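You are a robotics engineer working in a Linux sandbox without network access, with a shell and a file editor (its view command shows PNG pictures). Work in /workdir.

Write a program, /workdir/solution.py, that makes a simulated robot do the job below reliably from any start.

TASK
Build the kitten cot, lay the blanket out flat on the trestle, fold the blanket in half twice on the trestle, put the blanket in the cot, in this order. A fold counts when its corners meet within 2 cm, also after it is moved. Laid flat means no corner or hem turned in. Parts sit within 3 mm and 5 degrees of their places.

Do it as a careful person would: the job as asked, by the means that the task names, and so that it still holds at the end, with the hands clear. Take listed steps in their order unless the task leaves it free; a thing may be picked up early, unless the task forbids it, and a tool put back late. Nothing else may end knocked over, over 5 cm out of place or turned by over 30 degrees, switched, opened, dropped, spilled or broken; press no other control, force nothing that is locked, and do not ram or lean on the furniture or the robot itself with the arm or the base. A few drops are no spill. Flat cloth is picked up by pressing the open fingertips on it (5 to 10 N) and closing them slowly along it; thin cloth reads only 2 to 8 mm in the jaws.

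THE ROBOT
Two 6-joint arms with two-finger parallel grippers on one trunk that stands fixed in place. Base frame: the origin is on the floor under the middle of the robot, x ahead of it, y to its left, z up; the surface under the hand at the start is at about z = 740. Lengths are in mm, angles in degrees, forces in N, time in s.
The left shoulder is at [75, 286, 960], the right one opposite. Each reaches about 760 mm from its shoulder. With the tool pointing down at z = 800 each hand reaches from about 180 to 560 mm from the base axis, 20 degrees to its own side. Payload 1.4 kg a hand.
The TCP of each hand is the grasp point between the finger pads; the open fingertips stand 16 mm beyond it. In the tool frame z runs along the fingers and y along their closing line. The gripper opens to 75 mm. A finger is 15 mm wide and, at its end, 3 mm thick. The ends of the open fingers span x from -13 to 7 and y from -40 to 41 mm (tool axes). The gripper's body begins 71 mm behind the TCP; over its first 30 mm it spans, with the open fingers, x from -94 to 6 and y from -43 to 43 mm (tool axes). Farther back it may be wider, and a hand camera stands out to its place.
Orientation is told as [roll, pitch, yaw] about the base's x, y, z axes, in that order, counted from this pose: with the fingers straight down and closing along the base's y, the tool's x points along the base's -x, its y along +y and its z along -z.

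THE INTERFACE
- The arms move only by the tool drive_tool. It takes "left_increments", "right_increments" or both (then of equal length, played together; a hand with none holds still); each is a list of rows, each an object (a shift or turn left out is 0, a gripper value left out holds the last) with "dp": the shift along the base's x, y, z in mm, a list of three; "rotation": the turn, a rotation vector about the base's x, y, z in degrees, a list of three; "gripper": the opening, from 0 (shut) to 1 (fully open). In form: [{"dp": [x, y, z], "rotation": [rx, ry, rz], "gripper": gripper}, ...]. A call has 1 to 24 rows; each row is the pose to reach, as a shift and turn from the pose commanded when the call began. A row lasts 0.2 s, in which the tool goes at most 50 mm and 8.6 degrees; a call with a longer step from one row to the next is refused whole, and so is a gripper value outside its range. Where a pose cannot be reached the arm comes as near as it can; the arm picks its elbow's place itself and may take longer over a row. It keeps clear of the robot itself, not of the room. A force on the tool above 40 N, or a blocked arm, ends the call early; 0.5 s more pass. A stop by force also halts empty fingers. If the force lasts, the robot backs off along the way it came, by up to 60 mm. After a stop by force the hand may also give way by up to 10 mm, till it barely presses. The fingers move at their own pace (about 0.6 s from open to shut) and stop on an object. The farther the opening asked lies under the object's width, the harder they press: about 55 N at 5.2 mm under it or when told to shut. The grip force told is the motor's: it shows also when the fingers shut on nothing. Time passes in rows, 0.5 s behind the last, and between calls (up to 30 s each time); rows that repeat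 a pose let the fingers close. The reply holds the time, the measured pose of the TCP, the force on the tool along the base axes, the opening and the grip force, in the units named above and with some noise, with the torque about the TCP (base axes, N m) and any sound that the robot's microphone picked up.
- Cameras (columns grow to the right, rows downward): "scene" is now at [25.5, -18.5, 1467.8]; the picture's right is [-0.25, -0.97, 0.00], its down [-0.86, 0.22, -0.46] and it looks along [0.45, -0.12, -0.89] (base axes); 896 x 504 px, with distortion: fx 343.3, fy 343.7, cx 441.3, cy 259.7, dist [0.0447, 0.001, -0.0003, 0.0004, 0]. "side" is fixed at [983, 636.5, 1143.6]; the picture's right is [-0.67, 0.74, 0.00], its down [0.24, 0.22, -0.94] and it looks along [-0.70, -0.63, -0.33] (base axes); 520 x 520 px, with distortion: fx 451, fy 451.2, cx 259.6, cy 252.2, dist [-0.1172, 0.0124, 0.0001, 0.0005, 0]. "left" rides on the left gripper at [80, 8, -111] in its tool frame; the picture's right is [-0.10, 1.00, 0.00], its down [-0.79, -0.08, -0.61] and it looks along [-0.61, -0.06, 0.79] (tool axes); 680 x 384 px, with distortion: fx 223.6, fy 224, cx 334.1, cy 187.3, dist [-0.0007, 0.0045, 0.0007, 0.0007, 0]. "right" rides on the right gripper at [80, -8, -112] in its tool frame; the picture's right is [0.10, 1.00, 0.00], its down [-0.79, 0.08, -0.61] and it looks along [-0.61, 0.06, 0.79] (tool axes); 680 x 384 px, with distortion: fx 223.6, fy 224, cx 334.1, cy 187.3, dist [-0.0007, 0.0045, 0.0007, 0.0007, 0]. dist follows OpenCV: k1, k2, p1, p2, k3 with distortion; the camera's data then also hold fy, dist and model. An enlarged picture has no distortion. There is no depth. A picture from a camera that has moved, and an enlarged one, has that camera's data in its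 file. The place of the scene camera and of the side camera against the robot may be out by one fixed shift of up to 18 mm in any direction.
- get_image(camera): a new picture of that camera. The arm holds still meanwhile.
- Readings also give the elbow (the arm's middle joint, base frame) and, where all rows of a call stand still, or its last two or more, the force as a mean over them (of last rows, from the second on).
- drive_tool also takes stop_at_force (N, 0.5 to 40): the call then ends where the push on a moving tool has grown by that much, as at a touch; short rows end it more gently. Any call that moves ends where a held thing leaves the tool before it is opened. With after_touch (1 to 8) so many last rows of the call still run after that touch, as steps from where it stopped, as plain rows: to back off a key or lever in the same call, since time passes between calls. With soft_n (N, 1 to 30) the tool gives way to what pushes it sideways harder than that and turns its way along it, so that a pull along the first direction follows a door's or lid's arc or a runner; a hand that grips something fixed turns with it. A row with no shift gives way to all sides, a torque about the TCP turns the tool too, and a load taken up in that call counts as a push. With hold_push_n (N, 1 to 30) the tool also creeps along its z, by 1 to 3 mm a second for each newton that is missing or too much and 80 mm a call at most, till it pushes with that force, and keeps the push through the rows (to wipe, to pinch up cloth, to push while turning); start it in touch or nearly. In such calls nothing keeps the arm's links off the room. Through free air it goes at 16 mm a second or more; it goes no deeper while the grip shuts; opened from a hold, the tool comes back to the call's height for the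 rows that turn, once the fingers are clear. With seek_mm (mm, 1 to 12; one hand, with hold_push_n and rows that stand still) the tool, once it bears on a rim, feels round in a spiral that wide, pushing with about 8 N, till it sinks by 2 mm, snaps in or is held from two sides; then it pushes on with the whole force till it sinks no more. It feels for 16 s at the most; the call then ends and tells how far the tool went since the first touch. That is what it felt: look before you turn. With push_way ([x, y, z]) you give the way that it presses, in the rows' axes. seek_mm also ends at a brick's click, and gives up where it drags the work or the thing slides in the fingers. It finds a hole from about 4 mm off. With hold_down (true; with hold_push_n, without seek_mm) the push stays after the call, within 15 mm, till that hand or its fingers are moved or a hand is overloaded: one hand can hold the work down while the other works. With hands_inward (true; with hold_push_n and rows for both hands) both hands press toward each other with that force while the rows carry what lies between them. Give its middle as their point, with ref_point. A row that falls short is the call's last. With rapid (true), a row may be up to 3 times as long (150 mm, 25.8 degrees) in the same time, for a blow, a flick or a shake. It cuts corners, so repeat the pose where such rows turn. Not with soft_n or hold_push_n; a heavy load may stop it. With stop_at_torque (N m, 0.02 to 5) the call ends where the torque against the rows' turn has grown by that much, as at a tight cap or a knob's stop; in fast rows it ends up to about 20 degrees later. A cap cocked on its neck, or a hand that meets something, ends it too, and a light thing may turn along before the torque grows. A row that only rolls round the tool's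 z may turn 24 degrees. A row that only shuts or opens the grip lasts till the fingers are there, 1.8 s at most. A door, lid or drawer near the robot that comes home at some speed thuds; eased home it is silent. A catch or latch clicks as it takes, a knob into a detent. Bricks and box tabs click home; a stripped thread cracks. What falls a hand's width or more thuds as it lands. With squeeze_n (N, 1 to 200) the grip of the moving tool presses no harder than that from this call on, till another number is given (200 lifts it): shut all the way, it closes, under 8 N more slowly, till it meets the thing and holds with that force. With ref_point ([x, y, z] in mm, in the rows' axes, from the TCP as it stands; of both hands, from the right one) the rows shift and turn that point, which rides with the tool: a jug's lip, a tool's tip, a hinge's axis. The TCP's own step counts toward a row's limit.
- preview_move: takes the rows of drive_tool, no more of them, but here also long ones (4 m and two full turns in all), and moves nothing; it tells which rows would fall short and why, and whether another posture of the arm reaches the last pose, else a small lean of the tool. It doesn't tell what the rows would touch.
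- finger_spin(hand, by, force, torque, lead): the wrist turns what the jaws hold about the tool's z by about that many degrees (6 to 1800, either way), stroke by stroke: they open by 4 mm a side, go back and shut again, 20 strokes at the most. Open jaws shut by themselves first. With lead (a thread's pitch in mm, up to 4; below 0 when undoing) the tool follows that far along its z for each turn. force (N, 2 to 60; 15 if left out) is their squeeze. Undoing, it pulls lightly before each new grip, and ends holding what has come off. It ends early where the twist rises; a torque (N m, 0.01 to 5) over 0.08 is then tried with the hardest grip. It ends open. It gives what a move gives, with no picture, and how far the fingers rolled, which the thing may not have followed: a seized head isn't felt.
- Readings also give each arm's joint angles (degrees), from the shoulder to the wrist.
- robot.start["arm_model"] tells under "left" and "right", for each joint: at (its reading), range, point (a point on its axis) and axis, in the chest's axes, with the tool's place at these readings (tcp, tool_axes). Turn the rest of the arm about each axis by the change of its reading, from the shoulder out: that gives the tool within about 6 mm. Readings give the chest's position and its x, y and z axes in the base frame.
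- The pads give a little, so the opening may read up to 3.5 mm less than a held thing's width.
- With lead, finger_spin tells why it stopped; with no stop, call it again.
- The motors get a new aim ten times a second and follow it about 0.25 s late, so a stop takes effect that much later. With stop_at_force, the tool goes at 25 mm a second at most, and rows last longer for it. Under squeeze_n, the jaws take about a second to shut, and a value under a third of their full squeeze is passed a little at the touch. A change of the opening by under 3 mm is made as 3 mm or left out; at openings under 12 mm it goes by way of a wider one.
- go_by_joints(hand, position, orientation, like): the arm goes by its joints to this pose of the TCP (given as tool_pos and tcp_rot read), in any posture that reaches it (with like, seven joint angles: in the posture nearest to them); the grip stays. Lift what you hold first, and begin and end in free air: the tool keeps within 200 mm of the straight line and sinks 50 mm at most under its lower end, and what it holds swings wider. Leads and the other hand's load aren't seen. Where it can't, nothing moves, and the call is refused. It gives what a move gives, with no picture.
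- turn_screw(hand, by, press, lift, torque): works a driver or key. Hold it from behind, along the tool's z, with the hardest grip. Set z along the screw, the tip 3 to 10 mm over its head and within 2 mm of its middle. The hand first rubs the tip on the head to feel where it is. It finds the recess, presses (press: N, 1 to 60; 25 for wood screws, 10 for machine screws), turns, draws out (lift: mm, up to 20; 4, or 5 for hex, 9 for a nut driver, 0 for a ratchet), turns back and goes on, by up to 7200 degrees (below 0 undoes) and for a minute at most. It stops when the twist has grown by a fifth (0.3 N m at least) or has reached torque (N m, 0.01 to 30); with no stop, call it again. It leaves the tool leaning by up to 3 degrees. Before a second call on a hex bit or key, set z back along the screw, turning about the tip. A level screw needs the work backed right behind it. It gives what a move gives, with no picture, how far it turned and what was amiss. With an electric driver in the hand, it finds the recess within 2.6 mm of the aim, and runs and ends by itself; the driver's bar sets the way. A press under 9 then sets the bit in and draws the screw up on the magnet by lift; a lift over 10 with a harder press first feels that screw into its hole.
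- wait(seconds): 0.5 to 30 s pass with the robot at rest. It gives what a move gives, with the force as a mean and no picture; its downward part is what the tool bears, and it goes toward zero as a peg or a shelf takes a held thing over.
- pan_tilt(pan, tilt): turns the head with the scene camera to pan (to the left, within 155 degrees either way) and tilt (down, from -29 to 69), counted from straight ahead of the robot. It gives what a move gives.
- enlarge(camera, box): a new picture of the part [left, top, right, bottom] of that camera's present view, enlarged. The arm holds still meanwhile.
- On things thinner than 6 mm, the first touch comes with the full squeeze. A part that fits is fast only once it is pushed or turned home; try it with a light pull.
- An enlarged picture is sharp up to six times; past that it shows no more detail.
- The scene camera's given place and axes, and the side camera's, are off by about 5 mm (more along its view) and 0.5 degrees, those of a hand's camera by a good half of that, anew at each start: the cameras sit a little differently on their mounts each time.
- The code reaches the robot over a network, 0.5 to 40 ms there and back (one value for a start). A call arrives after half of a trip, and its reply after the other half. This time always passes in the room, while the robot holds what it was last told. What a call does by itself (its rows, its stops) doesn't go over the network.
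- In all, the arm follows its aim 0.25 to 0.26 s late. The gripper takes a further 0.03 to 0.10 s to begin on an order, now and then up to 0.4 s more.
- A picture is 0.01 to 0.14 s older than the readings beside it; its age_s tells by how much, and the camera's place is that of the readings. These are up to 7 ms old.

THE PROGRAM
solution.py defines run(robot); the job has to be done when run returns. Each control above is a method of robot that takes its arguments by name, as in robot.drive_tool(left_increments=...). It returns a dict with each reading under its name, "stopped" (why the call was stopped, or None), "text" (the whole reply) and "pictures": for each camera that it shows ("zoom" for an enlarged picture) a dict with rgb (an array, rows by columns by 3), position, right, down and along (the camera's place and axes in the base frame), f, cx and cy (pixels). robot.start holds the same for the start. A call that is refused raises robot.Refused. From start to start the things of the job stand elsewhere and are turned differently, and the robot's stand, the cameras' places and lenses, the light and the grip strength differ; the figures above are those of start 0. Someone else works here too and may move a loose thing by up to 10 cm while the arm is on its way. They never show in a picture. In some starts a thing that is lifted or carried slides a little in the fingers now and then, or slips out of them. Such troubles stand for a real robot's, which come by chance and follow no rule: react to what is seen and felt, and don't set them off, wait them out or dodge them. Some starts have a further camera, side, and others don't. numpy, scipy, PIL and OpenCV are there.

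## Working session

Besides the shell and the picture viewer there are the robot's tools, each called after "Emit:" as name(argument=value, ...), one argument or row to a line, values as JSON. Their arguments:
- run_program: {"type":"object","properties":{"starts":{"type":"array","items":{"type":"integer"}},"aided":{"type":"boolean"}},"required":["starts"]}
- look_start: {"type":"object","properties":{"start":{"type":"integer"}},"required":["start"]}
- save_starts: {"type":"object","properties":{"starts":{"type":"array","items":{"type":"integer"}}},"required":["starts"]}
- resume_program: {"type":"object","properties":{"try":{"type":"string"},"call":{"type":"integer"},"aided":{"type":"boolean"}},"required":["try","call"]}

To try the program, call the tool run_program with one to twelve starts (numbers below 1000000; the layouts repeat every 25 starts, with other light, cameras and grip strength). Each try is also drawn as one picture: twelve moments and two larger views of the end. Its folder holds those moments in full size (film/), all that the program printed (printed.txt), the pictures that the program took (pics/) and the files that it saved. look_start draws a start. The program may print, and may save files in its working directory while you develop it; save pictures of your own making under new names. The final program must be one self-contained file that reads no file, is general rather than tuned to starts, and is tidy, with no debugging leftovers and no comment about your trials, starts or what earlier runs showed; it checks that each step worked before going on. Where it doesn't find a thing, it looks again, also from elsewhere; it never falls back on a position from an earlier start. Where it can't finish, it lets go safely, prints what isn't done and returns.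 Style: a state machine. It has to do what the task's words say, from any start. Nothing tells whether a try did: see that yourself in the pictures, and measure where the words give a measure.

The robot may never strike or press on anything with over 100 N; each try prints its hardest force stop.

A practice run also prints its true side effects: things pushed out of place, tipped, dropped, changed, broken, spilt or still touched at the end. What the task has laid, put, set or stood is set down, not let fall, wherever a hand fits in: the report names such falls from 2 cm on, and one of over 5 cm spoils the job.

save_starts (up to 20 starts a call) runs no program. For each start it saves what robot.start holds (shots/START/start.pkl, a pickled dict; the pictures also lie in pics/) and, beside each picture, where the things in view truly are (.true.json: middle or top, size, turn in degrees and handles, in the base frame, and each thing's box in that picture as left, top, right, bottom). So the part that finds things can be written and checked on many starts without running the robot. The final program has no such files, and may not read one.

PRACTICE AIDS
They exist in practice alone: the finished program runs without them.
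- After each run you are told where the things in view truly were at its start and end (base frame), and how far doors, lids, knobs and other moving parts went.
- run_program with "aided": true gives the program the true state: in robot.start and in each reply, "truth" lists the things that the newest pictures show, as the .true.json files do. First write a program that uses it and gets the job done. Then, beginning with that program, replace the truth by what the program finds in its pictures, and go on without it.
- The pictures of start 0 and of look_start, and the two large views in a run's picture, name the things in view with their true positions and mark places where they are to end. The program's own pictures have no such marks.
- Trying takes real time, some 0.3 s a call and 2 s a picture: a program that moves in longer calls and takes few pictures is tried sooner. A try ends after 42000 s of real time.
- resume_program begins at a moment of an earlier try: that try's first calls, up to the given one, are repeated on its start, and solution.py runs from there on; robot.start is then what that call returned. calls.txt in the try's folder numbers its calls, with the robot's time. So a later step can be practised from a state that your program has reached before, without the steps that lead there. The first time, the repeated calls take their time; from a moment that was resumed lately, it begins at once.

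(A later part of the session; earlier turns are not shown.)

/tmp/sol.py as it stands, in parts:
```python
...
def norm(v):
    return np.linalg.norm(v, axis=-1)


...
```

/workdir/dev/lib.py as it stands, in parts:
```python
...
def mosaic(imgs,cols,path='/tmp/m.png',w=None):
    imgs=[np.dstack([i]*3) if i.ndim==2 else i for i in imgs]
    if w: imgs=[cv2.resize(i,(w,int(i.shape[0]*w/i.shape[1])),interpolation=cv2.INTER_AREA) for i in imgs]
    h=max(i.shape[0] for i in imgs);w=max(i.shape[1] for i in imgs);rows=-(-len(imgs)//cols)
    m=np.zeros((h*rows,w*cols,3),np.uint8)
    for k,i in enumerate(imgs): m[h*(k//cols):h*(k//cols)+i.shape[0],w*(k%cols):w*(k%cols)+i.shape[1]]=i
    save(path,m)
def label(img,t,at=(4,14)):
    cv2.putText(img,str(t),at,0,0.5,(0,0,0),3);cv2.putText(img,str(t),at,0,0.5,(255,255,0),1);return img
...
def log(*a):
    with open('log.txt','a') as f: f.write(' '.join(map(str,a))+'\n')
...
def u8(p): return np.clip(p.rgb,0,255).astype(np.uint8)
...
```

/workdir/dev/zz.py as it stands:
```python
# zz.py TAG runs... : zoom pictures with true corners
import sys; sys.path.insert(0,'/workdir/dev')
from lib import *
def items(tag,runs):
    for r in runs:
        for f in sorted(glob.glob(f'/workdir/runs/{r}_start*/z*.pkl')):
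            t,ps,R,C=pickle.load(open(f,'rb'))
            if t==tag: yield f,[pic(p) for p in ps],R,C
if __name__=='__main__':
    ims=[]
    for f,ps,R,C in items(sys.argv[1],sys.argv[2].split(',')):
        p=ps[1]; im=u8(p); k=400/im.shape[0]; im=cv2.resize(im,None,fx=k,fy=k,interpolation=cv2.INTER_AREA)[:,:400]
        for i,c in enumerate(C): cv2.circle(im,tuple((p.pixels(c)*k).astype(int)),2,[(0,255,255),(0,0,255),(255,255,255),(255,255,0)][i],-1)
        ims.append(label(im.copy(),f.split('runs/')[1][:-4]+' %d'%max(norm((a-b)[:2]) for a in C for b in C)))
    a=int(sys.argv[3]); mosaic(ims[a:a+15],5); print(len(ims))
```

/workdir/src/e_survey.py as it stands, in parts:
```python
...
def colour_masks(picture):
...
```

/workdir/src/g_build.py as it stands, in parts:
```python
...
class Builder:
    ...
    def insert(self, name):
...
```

View /tmp/m.png

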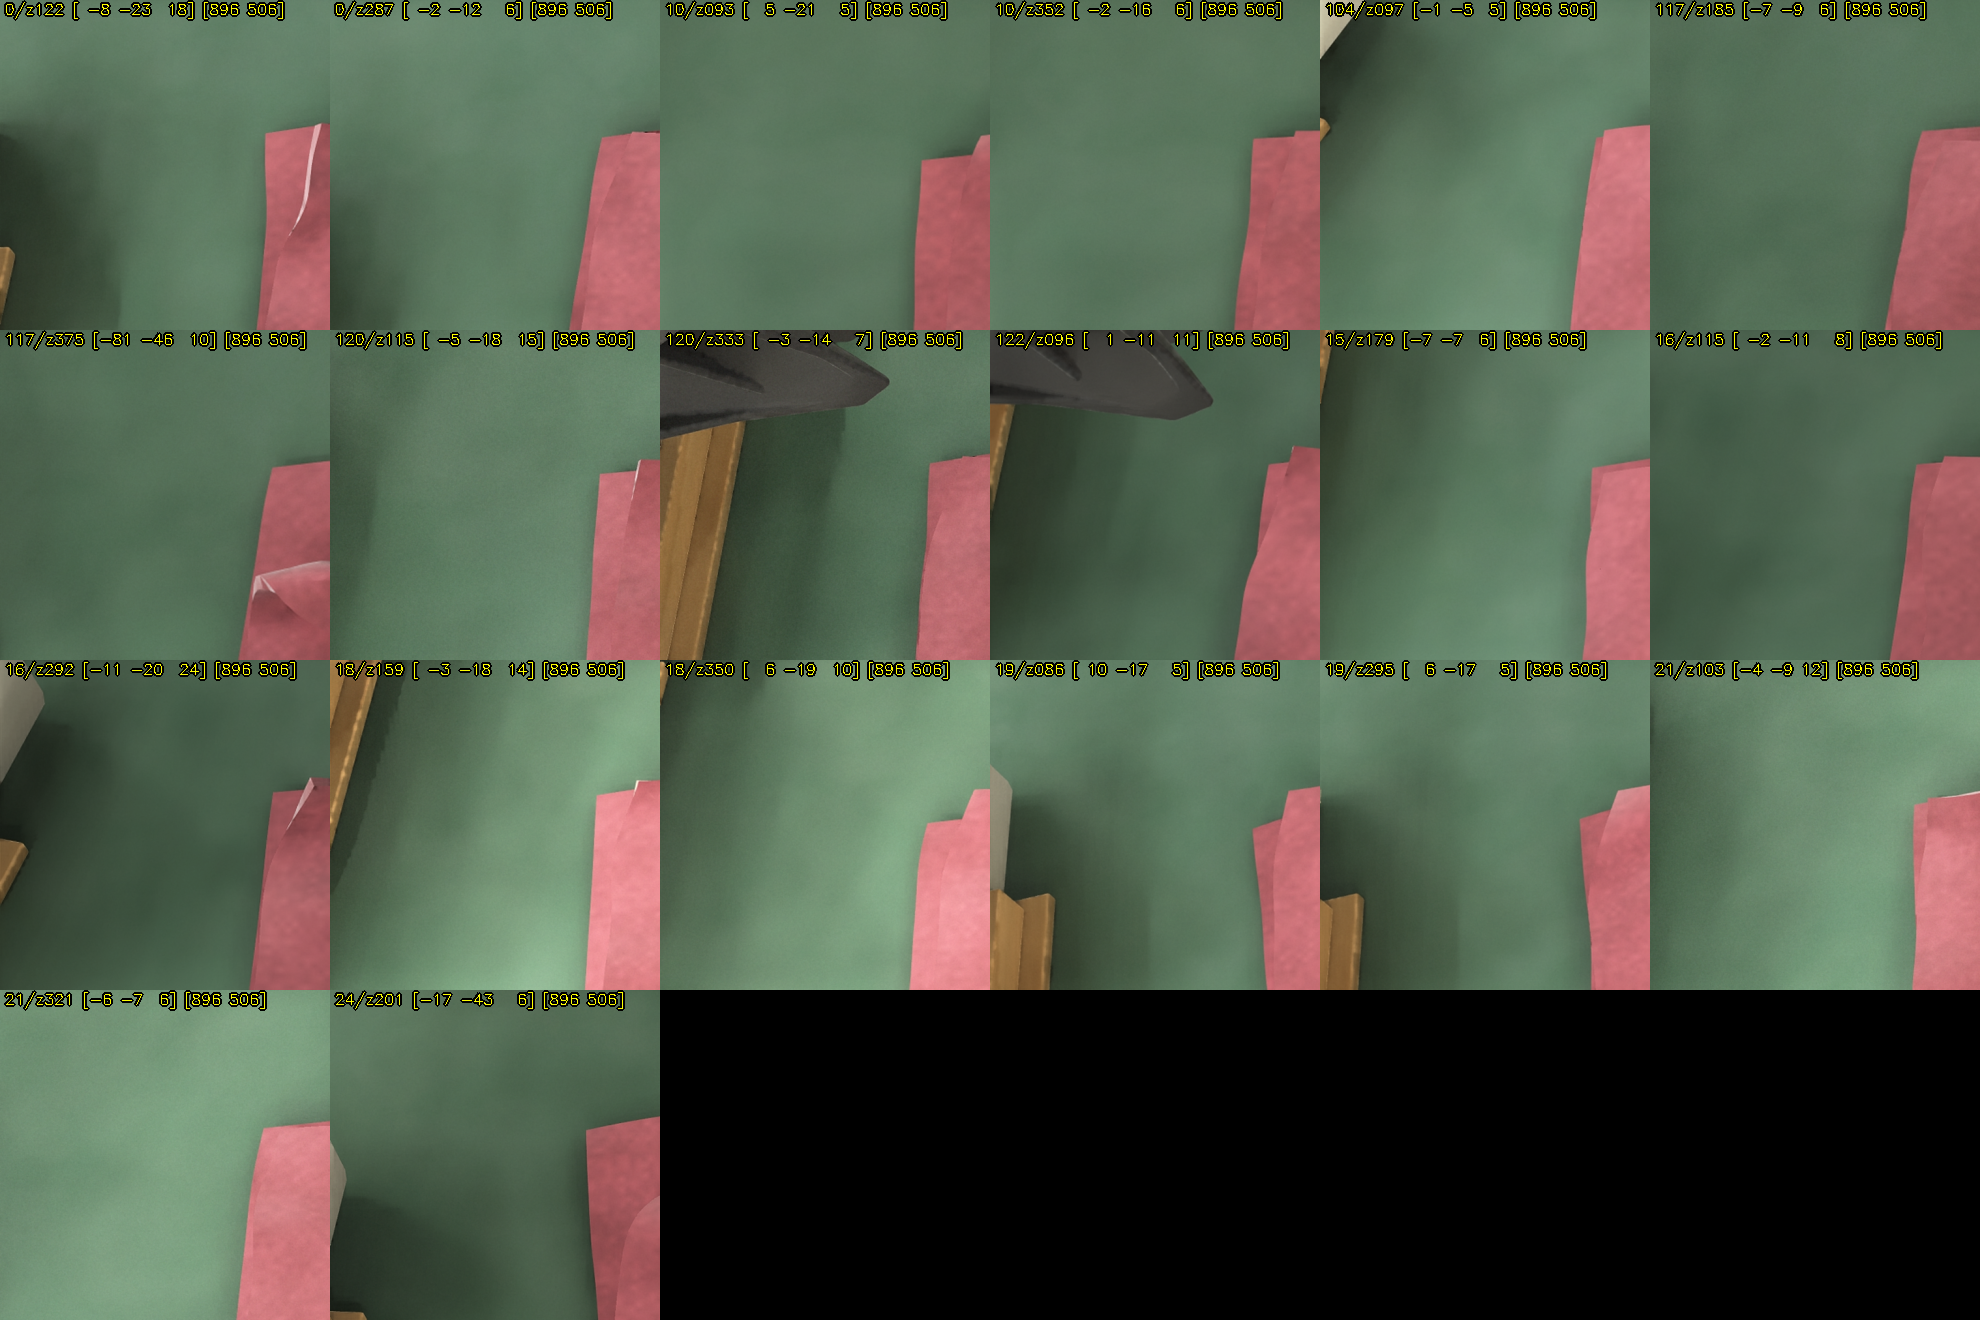

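```bash
cd /workdir && cat > /tmp/z2.py <<'E'
import sys; sys.path.insert(0,'/workdir/dev')
from zz import *
def steps(p,across=1.0,along=9):
    g=np.log(p.rgb@np.array([.4,.4,.2],np.float32)+8); r=int(2.5*along); y,x=np.mgrid[-r:r+1,-r:r+1]; out=[]
    for a in np.radians(np.arange(0,180,7.5)):
        n,t=x*np.cos(a)+y*np.sin(a),y*np.cos(a)-x*np.sin(a)
        k=n*(np.exp(-n**2/2/across**2)-np.exp(-n**2/2/(2.5*across)**2)/2.5**3)*np.exp(-t**2/2/along**2); k/=k[n>0].sum()
        out.append(np.abs(cv2.filter2D(g,-1,k.astype(np.float32))))
    return np.array(out)
if __name__=='__main__':
  ims=[]
  for f,ps,R,C in list(items(sys.argv[1],sys.argv[2].split(',')))[int(sys.argv[3]):][:6]:
    p=ps[0]; t=time.time(); e=steps(p).max(0); m=colour_masks(p)['cloth']; x,y,w,h=cv2.boundingRect(cv2.erode(m.astype(np.uint8),np.ones((9,9)))); cx=int(np.clip(x+w//2,330,566))
    im=np.concatenate([u8(p),np.dstack([np.clip(e*2500,0,255).astype(np.uint8)]*3)],0)[:,cx-330:cx+330]
    ims.append(label(im.copy(),f.split('start')[1][:-4]+' %s'%((C[[0,3,2]]-C[1]).astype(int).tolist())))
  mosaic(ims,3); print(time.time()-t)
E
rm -f /tmp/m.png; python3 /tmp/z2.py 2 125 0; grep -n "def find_blanket" -A32 src/e_survey.py; grep -n "^class Outline" -A75 src/e_survey.py; grep -n "def close_up" -A22 src/d_rig.py
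```

```text
1.9848530292510986
427:    def find_blanket(self):
428-        """The blanket's outline, from a close-up of where it was or else from a search of the trestle."""
429-        rig = self.rig
430-        for search in (self.heap is None, True):
431-            if search:
432-                around = Outline(rig.look(), self.on_table).points
433-            else:
434-                around = apply(self.heap[0], self.heap[1] * (1, 1, 0))
435-            picture = rig.close_up(around, 14)
436-            outline = Outline(picture, self.on_table, search)
437-            if len(outline.points) and picture.shows(picture.pixels(outline.points), 3).all():
438-                break
439-        self.expect_blanket(outline.points)
440-        return outline
441-
442-    def expect_blanket(self, points):
443-        centre, size, angle = cv2.minAreaRect(np.asarray(points)[:, :2].astype(np.float32))
444-        self.heap = (frame(turn(EZ, angle), at_height(centre, TABLE_Z)),
445-                     block(*[(-s / 2, s / 2) for s in size], (0, 75)))
446-
447-    def on_table(self, points, inset=0.0):
448-        return (np.abs(apply(inverse(self.table), points)[..., :2]) < self.table_size / 2 - inset).all(-1)
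449-
450-    def survey(self):
451-        self.balance_colours()
452-        self.rest()
453-        self.face_table()
454-        self.find_cot()
455-        self.level_camera()
456-        self.find_table(self.rig.view)
457-        self.find_leaflet()
458-        self.find_blanket()
459-        self.seek_rack(list(BOARDS))
36:class Outline:
37-    """The blanket's silhouette, laid onto the trestle: points 2 mm apart, counter-clockwise."""
38-
39-    def __init__(self, picture, on_table, needed=True, level=TABLE_Z + 4):
40-        self.picture, self.points = picture, np.zeros((0, 3))
41-        mask = opened(colour_masks(picture)["cloth"], 3).view(np.uint8)
42-        mask = cv2.morphologyEx(mask, cv2.MORPH_CLOSE, np.ones((3, 3), np.uint8))
43-        rims = [picture.on_level(rim[:, 0], level) for rim in
44-                cv2.findContours(mask, cv2.RETR_EXTERNAL, cv2.CHAIN_APPROX_NONE)[0] if len(rim) > 60]
45-        rims = [rim for rim in rims if on_table(rim).mean() > 0.5 and abs(enclosed(rim)) > 8000]
46-        if rims:
47-            rim = max(rims, key=lambda rim: abs(enclosed(rim)))
48-            rim = ndimage.gaussian_filter1d(rim if enclosed(rim) > 0 else rim[::-1], 1.5, axis=0, mode="wrap")
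49-            rim = np.r_[rim, rim[:1]]
50-            run = np.r_[0, np.cumsum(norm(np.diff(rim, axis=0)))]
51-            self.points = np.stack([np.interp(np.arange(0, run[-1] - 1, 2.0), run, c) for c in rim.T], 1)
52-            self.area = enclosed(self.points)
53-            self.outward = np.cross(unit(np.roll(self.points, -3, 0) - np.roll(self.points, 3, 0)), EZ)
54-        elif needed:
55-            raise Unseen("the blanket is not in sight")
56-
57-    def tips(self):
58-        """The points where the outline sticks out, the most corner-like first."""
59-        points, tips = self.points, []
60-        bend = turning(points, 12)
61-        for index in np.flatnonzero((bend == ndimage.maximum_filter1d(bend, 21, mode="wrap")) & (bend > 35)):
62-            near = (index + np.arange(-4, 5)) % len(points)
63-            tips.append(Tip(points, near[np.argmax(turning(points, 4)[near])]))
64-        return sorted(tips, key=lambda tip: -tip.score)
65-
66-    def follow(self, old, part, guess):
67-        """The slide, near a guess, that lays a part of an older outline onto this one where it borders on the trestle."""
68-        bare = sample(colour_masks(self.picture)["green"].astype(np.float32), self.picture.pixels(self.points + 6 * self.outward)) > 0.5
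69-        for reach in (60, 40, 25, 15, 8, 4, 3, 3):
70-            points, outward = apply(guess, old.points[part]), old.outward[part] @ guess[:3, :3].T
71-            offsets, middle = self.points - points[:, None], points.mean(0)
72-            faces = bare & (np.abs(np.cross(offsets, outward[:, None])[..., 2]) < 1.3) & (outward @ self.outward.T > 0.85)
73-            misses = np.where(faces, (offsets * outward[:, None]).sum(-1), 1e6)
74-            misses = misses[np.arange(len(points)), np.abs(misses).argmin(1)]
75-            slopes = np.c_[outward[:, :2], np.radians(np.cross(points - middle, outward)[:, 2])]
76-            weighted = slopes.T / (1 + (misses / reach) ** 2) ** 2
77-            x, y, angle = np.linalg.solve(weighted @ slopes + np.eye(3), weighted @ misses)
78-            guess = shift(middle + (x, y, 0)) @ frame(turn(EZ, angle)) @ shift(-middle) @ guess
79-        trace("follow", apply(guess, old.points[part].mean(0)) - old.points[part].mean(0), heading(guess[:3, 0]), np.linalg.eigvalsh(weighted @ slopes))
80-        if np.linalg.eigvalsh(weighted @ slopes)[0] < 4:
81-            raise Unseen("too little of the blanket's hem is in sight")
82-        return guess
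83-
84-    def hem(self, corner, goal):
85-        """For what share of 30 cm a hem can be followed from a corner toward a point, on the trestle or on other layers."""
86-        along, runs = unit(at_height(goal - corner, 0)), np.arange(30, 330, 5)
87-        red = np.log(cv2.GaussianBlur(self.picture.rgb[..., 0], (0, 0), 1.2) + 5)
88-        strip = sample(red, self.picture.pixels(corner + runs[:, None, None] * along + np.arange(-122, 123)[:, None] * np.cross(EZ, along)))
89-        steps = ndimage.maximum_filter1d(np.clip(np.abs(strip[:, 4:] - strip[:, :-4]) / 0.03 - 1, 0, 1), 7, 1)
90-        slants, bows = block(np.arange(-80, 81, 2), np.arange(-80, 81, 8), [0]).T[:2, :, None]
91-        return steps[np.arange(len(runs)), (120 + runs / 330 * (slants + bows * (1 - runs / 330))).astype(int)].mean(1).max()
92-
93-
94-class Tip:
95-    """A point of an outline, with the two edges that meet there and how much it looks like a true corner."""
96-
97-    def __init__(self, points, index):
98-        self.index, self.point = index, points[index]
99-        arms = [points[(index + way * np.arange(2, 16)) % len(points)] for way in (1, -1)]
100-        self.edges = unit([arm[-4:].mean(0) - arm[:4].mean(0) for arm in arms])
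101-        self.inward = heading(self.edges.sum(0))
102-        self.angle = np.degrees(np.arccos(self.edges[0] @ self.edges[1]))
103-        self.bow = max(np.abs(np.cross(edge, arm - arm.mean(0))[:, 2]).max() for edge, arm in zip(self.edges, arms))
104-        self.score = np.exp(-((self.angle - 88) / 22) ** 2 - (self.bow / 1.5) ** 2)
105-
106-
107-def turning(points, span):
108-    """By how many degrees a closed line turns left over a span of points on either side."""
109-    before, after = points - np.roll(points, span, 0), np.roll(points, -span, 0) - points
110-    return np.degrees(np.arctan2(np.cross(before, after)[:, 2], (before * after).sum(1)))
111-
235:    def close_up(self, points, margin=4, camera="scene"):
236-        view, gains, correction = self.view, self.gains, self.correction
237-        if camera in HANDS:
238-            view, gains, correction = self.hand_views[camera], 1.0, self.pose(camera) @ inverse(self.told(camera))
239-            points = apply(inverse(self.pose(camera)), points)
240-        pixels = view.pixels(points)
241-        low = np.clip(pixels.min(0) - margin, 0, view.size - 20)
242-        high = np.clip(pixels.max(0) + margin, low + 20, view.size)
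243-        reply = self.robot.enlarge(camera=camera, box=[int(v) for v in np.r_[low, high]])
244-        return Picture(reply["pictures"]["zoom"], gains, correction)
245-
246-
247-def unbiased(hands):
248-    return {hand: np.zeros(6) for hand in hands}
249-
250-
251-def dense(poses, steps=STRETCH):
252-    """Tool poses between the given ones, with the fingertips going in straight lines."""
253-    ends = np.asarray(poses) @ shift(TIP)
254-    between_them = [blend(a, b, (i + 1) / steps) for a, b in zip(ends, ends[1:]) for i in range(steps)]
255-    return np.array([ends[0]] + between_them) @ shift(-TIP)
```

View /tmp/m.png

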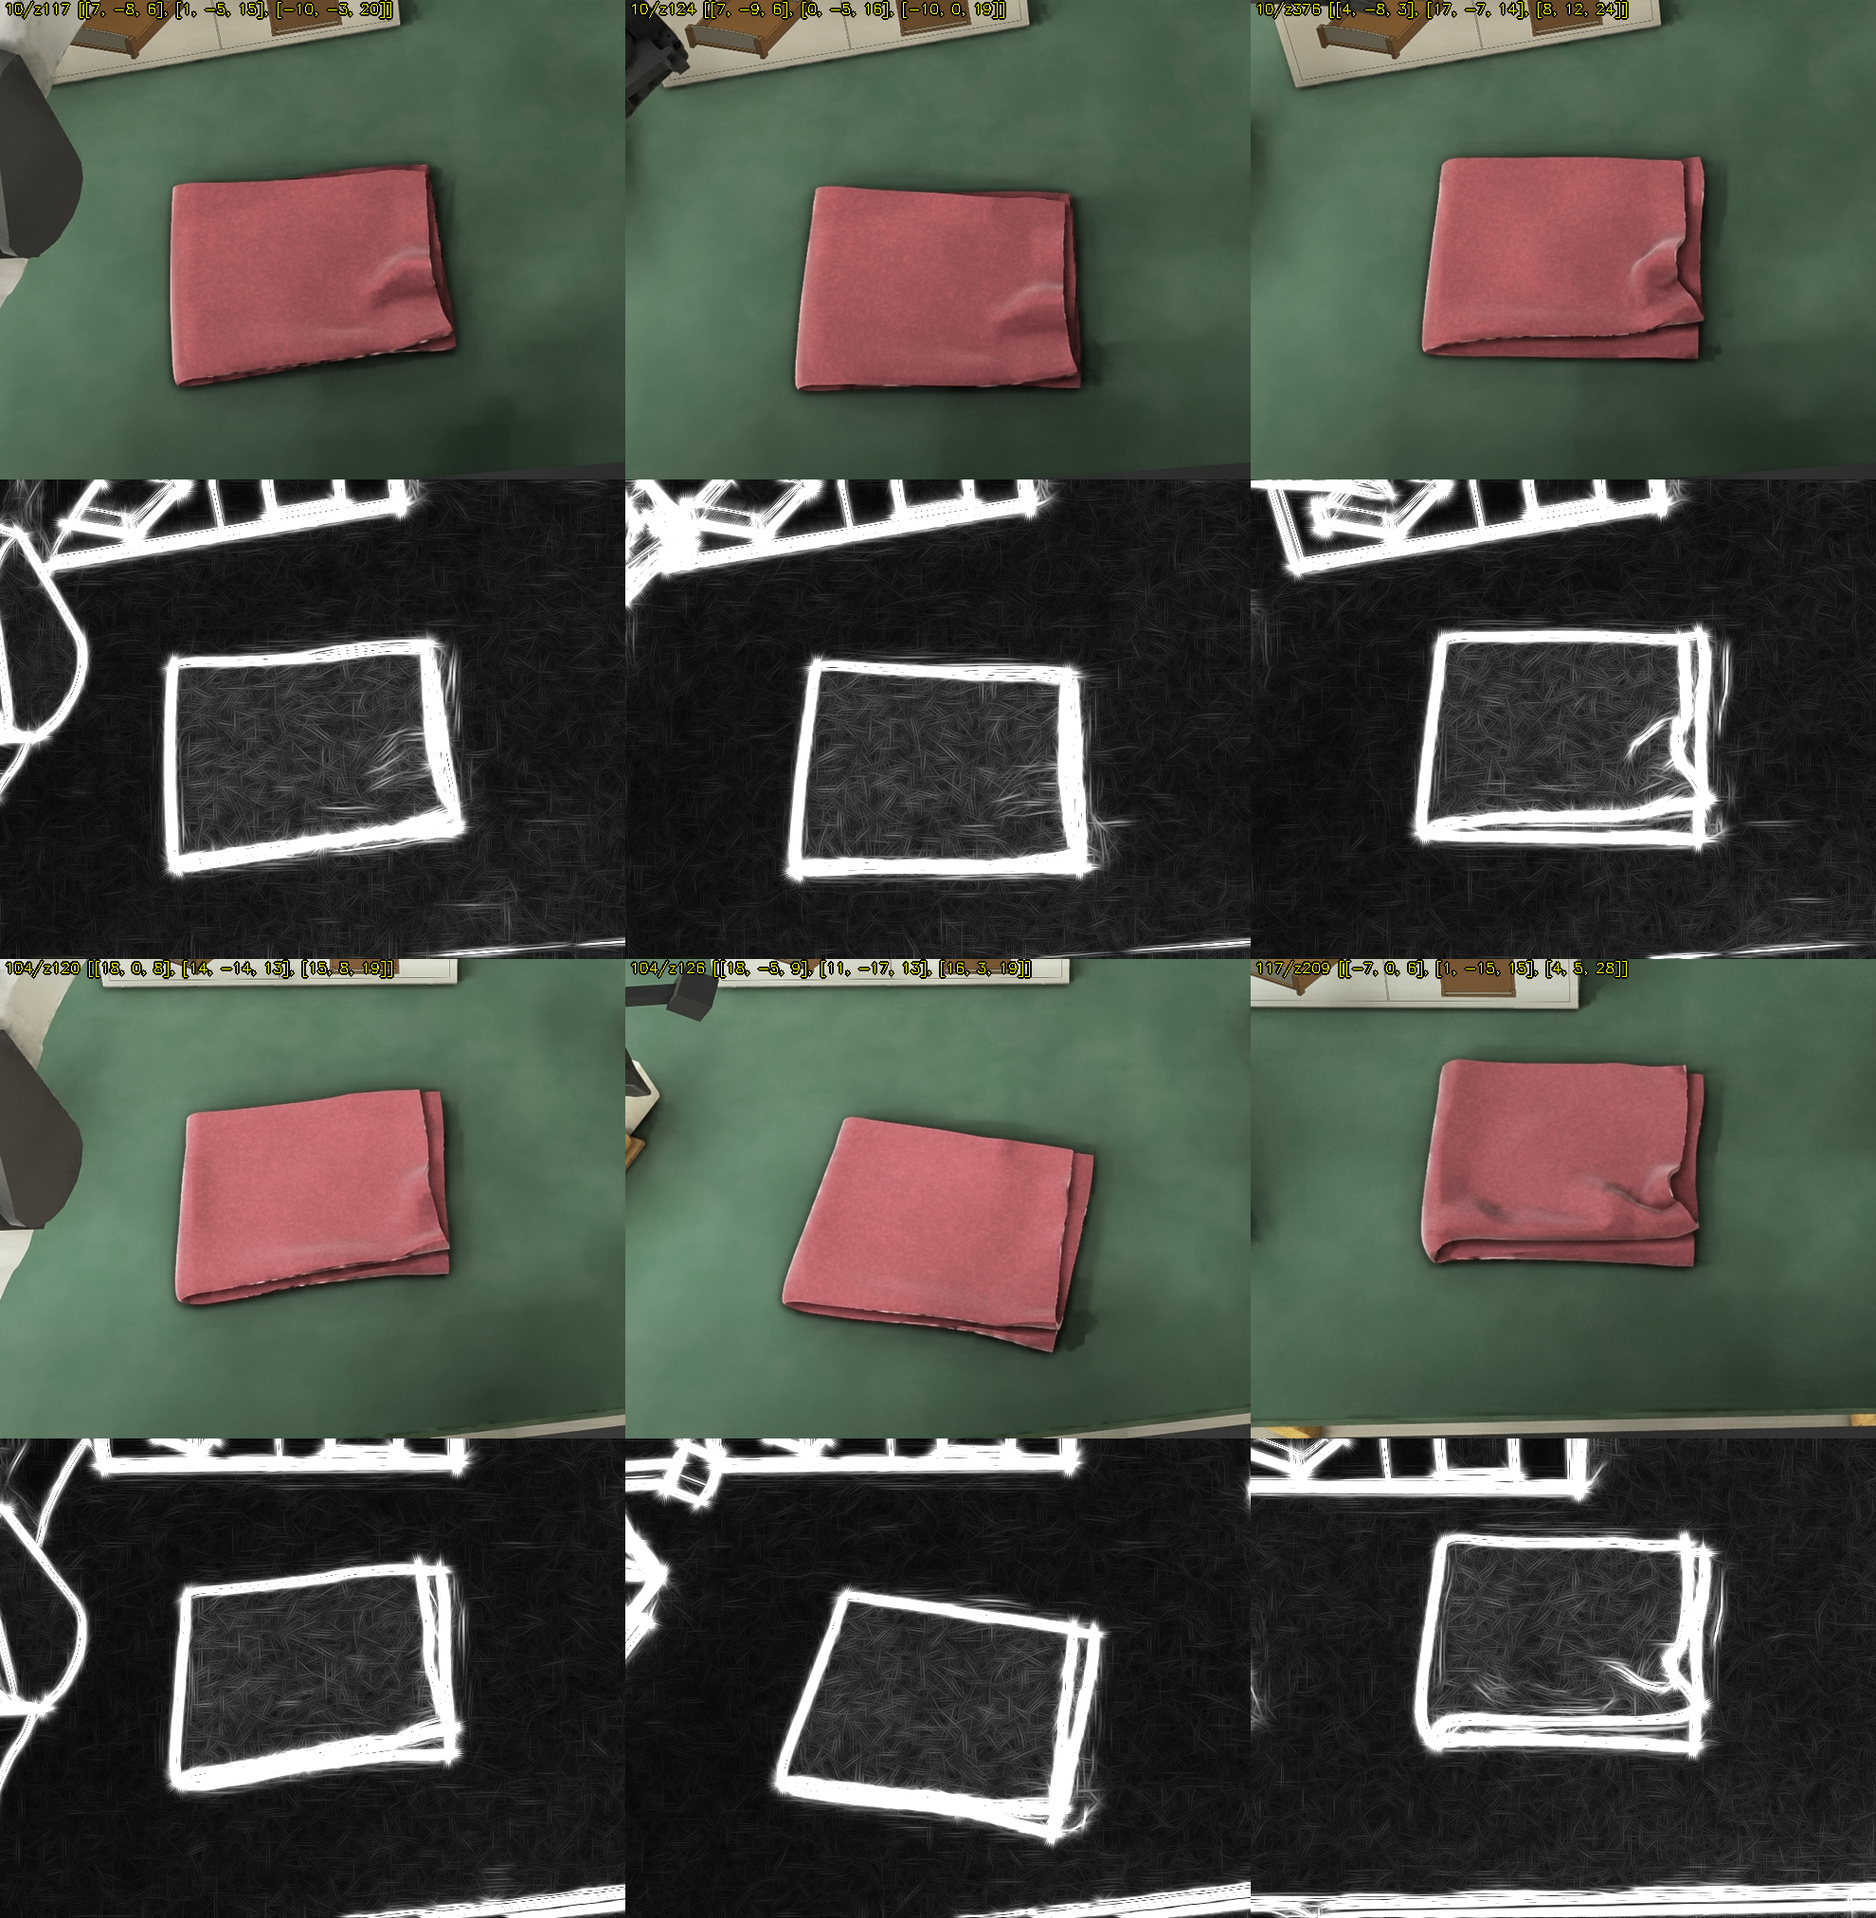

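```bash
cd /workdir && cat > /tmp/mc.py <<'E'
import numpy as np, itertools
r=np.random.default_rng(0); N=200000; n=lambda m,s:r.normal(m,s,(N,2)); nm=lambda v:np.linalg.norm(v,axis=1)
def sim(bm,dm,cm):
    b=n(bm,(3.5,5.5)); d=n(dm,(5.5,5.5)); d[:,0]-=(b[:,0]-bm[0]); c2=n(cm,(7,6)); c1=0*b; c0=b; c3=c2+d
    com=n((0,0),(3,3)); T=[c1,c0,c3,c2]; K=[c1,c0+com+n((3.4,-9),(3,2.5)),c3+com+n((1.6,-11.6),(3,2.5)),c2+com+n((5.4,-2.2),(2.5,2.5))]
    al=lambda C:np.max([nm(a-b) for a,b in itertools.combinations(C,2)],0); mi=lambda C:np.max([nm(C[i]-C[i-1]) for i in range(4)],0)
    okA=(al(T)<20.5)&(al(K)<20.5); okM=(mi(T)<20.5)&(mi(K)<20.5)
    out=lambda t,g:print('  %-34s pass %.2f  all %.2f mirrored %.2f  (cot only %.2f %.2f)'%(t,g.mean(),okA[g].mean(),okM[g].mean(),(al(K)<20.5)[g].mean(),(mi(K)<20.5)[g].mean()))
    print(bm,dm,cm); out('none',np.ones(N,bool))
    for th in (19,17):
        g1=(nm(d+n(0,(2,3)))<th)&(nm(K[2]-K[3]+n(0,(3,3)))<th+1); out(f'top pair {th}',g1)
        e=n(0,3); M=[c1+e+n(0,2),c0+e+n(0,2),c3+n(0,2),c2+n(0,2)]; out(f' + covered two {th}',g1&(al(M)<th+1))
        mid=(c0+c1)/2+n(0,4); M=[mid-np.array(bm)/2,mid+np.array(bm)/2,c3+n(0,2),c2+n(0,2)]; out(f' + covered mid {th}',g1&(al(M)<th+1))
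sim((7,4),(11,8),(-3,-1)); sim((7,2),(11,7),(-3,-1)); sim((9,2),(9,5),(0,0)); sim((3,4),(18,4),(-7,7))
E
python3 /tmp/mc.py
```

```text
(7, 4) (11, 8) (-3, -1)
  none                               pass 1.00  all 0.39 mirrored 0.58  (cot only 0.53 0.69)
  top pair 19                        pass 0.70  all 0.49 mirrored 0.70  (cot only 0.59 0.74)
   + covered two 19                  pass 0.37  all 0.69 mirrored 0.84  (cot only 0.73 0.85)
   + covered mid 19                  pass 0.40  all 0.64 mirrored 0.81  (cot only 0.70 0.82)
  top pair 17                        pass 0.58  all 0.50 mirrored 0.71  (cot only 0.60 0.73)
   + covered two 17                  pass 0.24  all 0.74 mirrored 0.86  (cot only 0.76 0.86)
   + covered mid 17                  pass 0.27  all 0.69 mirrored 0.82  (cot only 0.73 0.83)
(7, 2) (11, 7) (-3, -1)
  none                               pass 1.00  all 0.39 mirrored 0.57  (cot only 0.50 0.66)
  top pair 19                        pass 0.72  all 0.47 mirrored 0.68  (cot only 0.55 0.71)
   + covered two 19                  pass 0.40  all 0.65 mirrored 0.81  (cot only 0.68 0.82)
   + covered mid 19                  pass 0.43  all 0.61 mirrored 0.78  (cot only 0.66 0.79)
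  top pair 17                        pass 0.60  all 0.49 mirrored 0.68  (cot only 0.56 0.71)
   + covered two 17                  pass 0.26  all 0.70 mirrored 0.83  (cot only 0.72 0.83)
   + covered mid 17                  pass 0.30  all 0.65 mirrored 0.79  (cot only 0.69 0.80)
(9, 2) (9, 5) (0, 0)
  none                               pass 1.00  all 0.38 mirrored 0.57  (cot only 0.45 0.62)
  top pair 19                        pass 0.81  all 0.43 mirrored 0.63  (cot only 0.49 0.65)
   + covered two 19                  pass 0.46  all 0.59 mirrored 0.75  (cot only 0.62 0.76)
   + covered mid 19                  pass 0.49  all 0.56 mirrored 0.71  (cot only 0.59 0.72)
  top pair 17                        pass 0.71  all 0.45 mirrored 0.63  (cot only 0.50 0.65)
   + covered two 17                  pass 0.31  all 0.64 mirrored 0.77  (cot only 0.65 0.77)
   + covered mid 17                  pass 0.36  all 0.60 mirrored 0.73  (cot only 0.62 0.73)
(3, 4) (18, 4) (-7, 7)
  none                               pass 1.00  all 0.24 mirrored 0.38  (cot only 0.38 0.54)
  top pair 19                        pass 0.41  all 0.46 mirrored 0.70  (cot only 0.56 0.78)
   + covered two 19                  pass 0.19  all 0.71 mirrored 0.89  (cot only 0.75 0.91)
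   + covered mid 19                  pass 0.21  all 0.66 mirrored 0.87  (cot only 0.72 0.89)
  top pair 17                        pass 0.29  all 0.49 mirrored 0.73  (cot only 0.59 0.79)
   + covered two 17                  pass 0.10  all 0.78 mirrored 0.93  (cot only 0.80 0.93)
   + covered mid 17                  pass 0.12  all 0.72 mirrored 0.90  (cot only 0.77 0.91)
```

```bash
cd /workdir && cat > /tmp/mc.py <<'E'
import numpy as np, itertools
r=np.random.default_rng(0); N=60000; n=lambda m,s:r.normal(m,s,(N,2)); nm=lambda v:np.linalg.norm(v,axis=1)
al=lambda C:np.max([nm(a-b) for a,b in itertools.combinations(C,2)],0); mi=lambda C:np.max([nm(C[i]-C[i-1]) for i in range(4)],0)
def seen(C,tilt,known=True):
    Z0=[0,7,15,23]; Z=[0*C[0][:,0]]+[r.normal(z,s,N) for z,s in zip(Z0[1:],(2,4,4))]; A=[c+np.outer(z,tilt) for c,z in zip(C,Z)]
    vis=[np.all([((A[i]-A[j])>2).any(1) for j in range(i+1,4)],0) if i<3 else np.ones(N,bool) for i in range(4)]
    rank=[sum(vis[j]*1 for j in range(i+1,4))+0*Z[0] for i in range(4)]
    M=[a-np.outer(23-9*k,tilt)+n(0,1) for a,k in zip(A,rank)]
    return np.max([nm(M[i]-M[j])*(vis[i]&vis[j]) for i,j in itertools.combinations(range(4),2)],0),np.sum(vis,0)
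def sim(bm,dm,cm):
    b=n(bm,(3.5,5.5)); d=n(dm,(5.5,5.5)); d[:,0]-=(b[:,0]-bm[0]); c2=n(cm,(7,6)); c1=0*b; c0=b; c3=c2+d
    com=n((0,0),(3,3)); T=[c1,c0,c3,c2]; K=[c1,c0+com+n((3.4,-9),(3,2.5)),c3+com+n((1.6,-11.6),(3,2.5)),c2+com+n((5.4,-2.2),(2.5,2.5))]
    okA=(al(T)<20.5)&(al(K)<20.5); okM=(mi(T)<20.5)&(mi(K)<20.5)
    out=lambda t,g:print('  %-34s pass %.2f  all %.2f mirrored %.2f  (cot only %.2f %.2f)'%(t,g.mean(),okA[g].mean(),okM[g].mean(),(al(K)<20.5)[g].mean(),(mi(K)<20.5)[g].mean()))
    print(bm,dm,cm); out('none',np.ones(N,bool)); th=19
    mid=(c0+c1)/2+n(0,4); cov=al([mid-np.array(bm)/2,mid+np.array(bm)/2,c3+n(0,2),c2+n(0,2)])<21
    for name,t1,t2 in(('scene',(.3,.55),(.65,.65)),('down',(0,0),(0,0)),('out',(-.3,-.3),(-.3,-.3)),('out2',(-.6,-.6),(-.3,-.6))):
        (s1,k1),(s2,k2)=seen(T,t1),seen(K,t2); g=(s1<th)&(s2<th); out(name,g); out(name+' cov',g&cov)
        if name!='scene': out(name+' 3+',g&(k1>2)&(k2>2)); 
        if name[0]=='o': out(name+' 4',g&(k1>3)&(k2>3))
sim((7,4),(11,8),(-3,-1)); sim((7,4),(11,8),(-8,-2))
E
python3 /tmp/mc.py
```

```text
(7, 4) (11, 8) (-3, -1)
  none                               pass 1.00  all 0.39 mirrored 0.58  (cot only 0.53 0.69)
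  scene                              pass 0.43  all 0.63 mirrored 0.80  (cot only 0.70 0.83)
  scene cov                          pass 0.31  all 0.73 mirrored 0.86  (cot only 0.76 0.86)
  down                               pass 0.39  all 0.76 mirrored 0.89  (cot only 0.82 0.91)
  down cov                           pass 0.29  all 0.85 mirrored 0.93  (cot only 0.88 0.94)
  down 3+                            pass 0.13  all 0.87 mirrored 0.95  (cot only 0.89 0.96)
  out                                pass 0.35  all 0.79 mirrored 0.90  (cot only 0.88 0.93)
  out cov                            pass 0.26  all 0.88 mirrored 0.95  (cot only 0.92 0.96)
  out 3+                             pass 0.22  all 0.88 mirrored 0.96  (cot only 0.93 0.97)
  out 4                              pass 0.02  all 0.95 mirrored 0.99  (cot only 0.97 0.99)
  out2                               pass 0.32  all 0.79 mirrored 0.89  (cot only 0.90 0.95)
  out2 cov                           pass 0.24  all 0.88 mirrored 0.95  (cot only 0.94 0.97)
  out2 3+                            pass 0.26  all 0.86 mirrored 0.94  (cot only 0.94 0.97)
  out2 4                             pass 0.05  all 0.92 mirrored 0.97  (cot only 0.97 0.99)
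(7, 4) (11, 8) (-8, -2)
  none                               pass 1.00  all 0.33 mirrored 0.53  (cot only 0.49 0.65)
  scene                              pass 0.30  all 0.69 mirrored 0.83  (cot only 0.76 0.86)
  scene cov                          pass 0.22  all 0.76 mirrored 0.87  (cot only 0.80 0.88)
  down                               pass 0.27  all 0.85 mirrored 0.92  (cot only 0.89 0.94)
  down cov                           pass 0.21  all 0.89 mirrored 0.95  (cot only 0.91 0.95)
  down 3+                            pass 0.12  all 0.91 mirrored 0.96  (cot only 0.93 0.97)
  out                                pass 0.26  all 0.85 mirrored 0.93  (cot only 0.93 0.96)
  out cov                            pass 0.20  all 0.91 mirrored 0.96  (cot only 0.94 0.97)
  out 3+                             pass 0.19  all 0.89 mirrored 0.96  (cot only 0.95 0.98)
  out 4                              pass 0.02  all 0.93 mirrored 0.98  (cot only 0.97 0.99)
  out2                               pass 0.25  all 0.81 mirrored 0.91  (cot only 0.93 0.96)
  out2 cov                           pass 0.19  all 0.89 mirrored 0.95  (cot only 0.95 0.97)
  out2 3+                            pass 0.22  all 0.84 mirrored 0.93  (cot only 0.95 0.97)
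  out2 4                             pass 0.06  all 0.88 mirrored 0.95  (cot only 0.97 0.99)
```

```bash
cd /workdir && cat dev/st3.py; cat dev/st4.py; python3 dev/st3.py 125 2; python3 dev/st3.py 125 1
```

```text
# aim errors of a fold: silhouette corner (truth) minus estimate, before the fold and at the aim; motion after the aim
import sys; sys.path.insert(0,'/workdir/dev')
from lib import *
i=lambda v:str(np.round(v[:2]).astype(int).tolist()).replace(' ','')
L=int(sys.argv[2]); rows=[]
for d in sorted(glob.glob(f'runs/{sys.argv[1]}_start*')):
    num=lambda f:int(re.search(r'/[szo](\d+)\.',f)[1]); Qs=eval(re.search(r'\nQ = (.*)',open(d+'/src.txt').read())[1])
    for f in sorted(glob.glob(d+'/s[0-9]*.pkl'),key=num):
        p,C,fo,tips,_=pickle.load(open(f,'rb'))
        if fo.layers!=L: continue
        zs=sorted(glob.glob(d+'/z*.pkl'),key=num); z0=pickle.load(open([z for z in zs if num(z)<num(f) or L==1][-1],'rb')); nz=[z for z in zs if num(z)>num(f)]
        c=job_at(d,num(f)-1).cloth; C=C[c.ids]; A=turn(EZ,fo.way)
        Ca=np.array(pickle.load(open(max((o for o in glob.glob(d+'/o[0-9]*.pkl') if num(o)<num(f)),key=num),'rb'))[2]['own_corners'],float)[c.ids]-c.off
        out=[d.split('start')[1]]; row=[]
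        for h in HANDS:
            sd=fo.sides[h]
            if L==2 and sd<0: continue
            ks=[0,1] if L==2 else [2] if sd>0 else [1]; k=ks[-1]; e=fo.ends[h]-A@Qs['lead' if L==1 else 'lead2'][sd]
            v=[(((z0[3]-c.off)[ks]-z0[2][k])@A).max(0),((Ca[ks]-e)@A).max(0),(C[k]-Ca[k])@A]
            if nz: z=pickle.load(open(nz[0],'rb')); v.append((z[3][k]-c.off-C[k])@A)
            out+=[h[0]]+[n+' '+i(x) for n,x in zip(('first','aim','descent','release'),v)]; row+=[x[:2] for x in v[:3]]
        print(*out); rows.append(np.ravel(row))
print(np.mean(rows,0),np.std(rows,0))
# estimators of the lower pair of corners before fold 2
import sys; sys.path.insert(0,'/workdir/dev')
from lib import *
i=lambda v:str(np.round(v[:2]).astype(int).tolist()).replace(' ','')
rows=[]
for r in sys.argv[1:]:
  for d in sorted(glob.glob(f'runs/{r}_start*')):
    num=lambda f:int(re.search(r'/[szo](\d+)\.',f)[1]); Qs=eval(re.search(r'\nQ = (.*)',open(d+'/src.txt').read())[1])
    for f in sorted(glob.glob(d+'/z[0-9]*.pkl'),key=num):
        tag,ps,R,C=pickle.load(open(f,'rb'))
        if tag!='1': continue
        s=[x for x in glob.glob(d+'/s[0-9]*.pkl') if num(x)<num(f)]
        if not s: continue
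        fo=pickle.load(open(max(s,key=num),'rb'))[2]
        if fo.layers!=1: continue
        j=job_at(d,num(f)+1); c=j.cloth; C=C-c.off; o=j.outline
        u=unit(R[1]+R[0]-R[2]-R[3]); A=np.array([u,np.cross(EZ,u),EZ]).T
        known=fo.ends['right']-turn(EZ,fo.way)@Qs['lead'][-1]
        L=(o.picture.raised(o.points,TABLE_Z+6)-R[1])@A; out=[]
        for rad in (30,45): near=L[norm(L[:,:2])<rad+norm(L[:,:2]).min()]; out.append(R[1]+A@near.max(0))
        mid_=(C[0]+C[1])/2
        v=[(mid_-R[1])@A,(mid_-known)@A,(C[1]-known)@A,(mid_-out[0])@A,(mid_-out[1])@A,(mid_-(known+out[0])/2)@A,(C[0]-C[1])@A]
        print(d[5:],*map(i,v)); rows.append([x[:2] for x in v])
print('rect known c1-known ext30 ext45 avg B');print(np.mean(rows,0).round(1).tolist());print(np.std(rows,0).round(1).tolist())
10 l first [-8,-5] aim [5,4] descent [5,3] release [0,-2]
10 l first [-8,-13] aim [3,-1] descent [10,-5] release [6,-2]
104 l first [-10,-14] aim [-3,2] descent [6,3] release [9,-4]
117 l first [-7,-1] aim [-2,-3] descent [5,0] release [6,-2]
117 l first [-6,4] aim [2,1] descent [0,0] release [2,-1]
120 l first [-8,-10] aim [3,-4] descent [8,0] release [4,-7]
120 l first [-5,-4] aim [1,-4] descent [-3,13] release [0,1]
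122 l first [-6,-3] aim [-4,1] descent [9,0] release [4,-1]
15 l first [-7,-8] aim [-1,-3] descent [4,5] release [8,-4]
16 l first [-10,-5] aim [2,-3] descent [7,4] release [8,-6]
16 l first [-6,-5] aim [-1,0] descent [9,-1] release [0,-1]
18 l first [-10,-5] aim [2,0] descent [0,-2] release [4,-5]
18 l first [-12,4] aim [0,9] descent [9,-1] release [2,-5]
19 l first [-11,-9] aim [-1,1] descent [11,-5] release [3,1]
19 l first [-9,-5] aim [-2,1] descent [3,2] release [2,-4]
21 l first [-9,-1] aim [2,4] descent [2,2] release [5,0]
21 l first [-14,-1] aim [0,1] descent [3,-2] release [5,0]
24 l first [-10,-10] aim [1,1] descent [2,-1] release [2,3]
[-8.6 -4.9  0.3  0.4  5.   0.8] [2.2 4.9 2.2 3.2 3.8 4. ]
0 l first [0,-2] aim [0,1] descent [-4,1] release [-1,-2] r first [-2,9] aim [0,2] descent [5,0] release [3,-1]
0 l first [-2,-1] aim [-3,-2] descent [-1,1] release [0,0] r first [-4,11] aim [-1,0] descent [4,1] release [-1,0]
10 l first [-9,-219] aim [-1,-1] descent [-5,1] release [-1,1] r first [-39,35] aim [1,1] descent [1,0] release [0,-1]
10 l first [-16,-218] aim [-4,0] descent [-2,0] release [-1,1] r first [-41,37] aim [0,-1] descent [3,0] release [0,0]
104 l first [-21,-233] aim [-4,-6] descent [0,1] release [0,1] r first [-35,52] aim [1,2] descent [4,1] release [0,2]
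117 l first [-85,-202] aim [-3,-3] descent [1,0] release [-3,0] r first [-64,222] aim [-1,2] descent [0,0] release [0,0]
117 l first [-81,-204] aim [-3,-3] descent [-1,0] release [0,0] r first [-63,221] aim [3,2] descent [1,-1] release [-3,-2]
120 l first [-25,-228] aim [-2,-4] descent [-5,1] release [4,1] r first [-51,81] aim [-1,1] descent [3,0] release [0,0]
120 l first [-33,-225] aim [-4,-3] descent [-1,0] release [0,-1] r first [-50,84] aim [-2,0] descent [1,0] release [-1,0]
122 l first [-54,-229] aim [-6,-3] descent [1,0] release [-1,0] r first [-130,240] aim [0,1] descent [5,1] release [-2,2]
15 l first [-53,-229] aim [-3,0] descent [1,-2] release [0,3] r first [-39,51] aim [-4,1] descent [1,1] release [0,0]
16 l first [-40,-236] aim [-2,-1] descent [-1,-1] release [-2,1] r first [-42,30] aim [-4,2] descent [5,-1] release [-2,-2]
16 l first [-47,-233] aim [1,0] descent [-1,0] release [0,2] r first [-41,33] aim [-1,2] descent [1,1] release [-1,0]
18 l first [-51,-237] aim [-3,-1] descent [-1,1] release [1,1] r first [-36,34] aim [0,2] descent [5,-1] release [0,0]
18 l first [-32,-239] aim [4,-2] descent [-4,0] release [0,0] r first [-31,32] aim [8,9] descent [3,0] release [0,0]
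19 l first [-19,-227] aim [-3,-2] descent [-2,0] release [0,2] r first [-36,41] aim [0,1] descent [-3,-2] release [2,1]
19 l first [-25,-227] aim [-3,-2] descent [0,0] release [-1,2] r first [-36,41] aim [0,2] descent [0,0] release [0,0]
21 l first [-54,-226] aim [-3,-5] descent [-1,0] release [1,2] r first [-36,30] aim [0,0] descent [2,-1] release [0,0]
21 l first [-38,-227] aim [-2,-4] descent [-6,-3] release [-1,1] r first [-38,29] aim [2,2] descent [5,-1] release [0,-1]
24 l first [-10,-245] aim [-2,-3] descent [-1,0] release [0,0] r first [-12,13] aim [-2,1] descent [6,1] release [0,0]
[ -34.9 -204.3   -2.1   -2.3   -1.6    0.   -41.3   66.3   -0.1    1.7    2.6   -0. ] [23.2 68.4  2.   1.7  2.   0.9 25.6 70.3  2.4  1.9  2.3  0.8]
```

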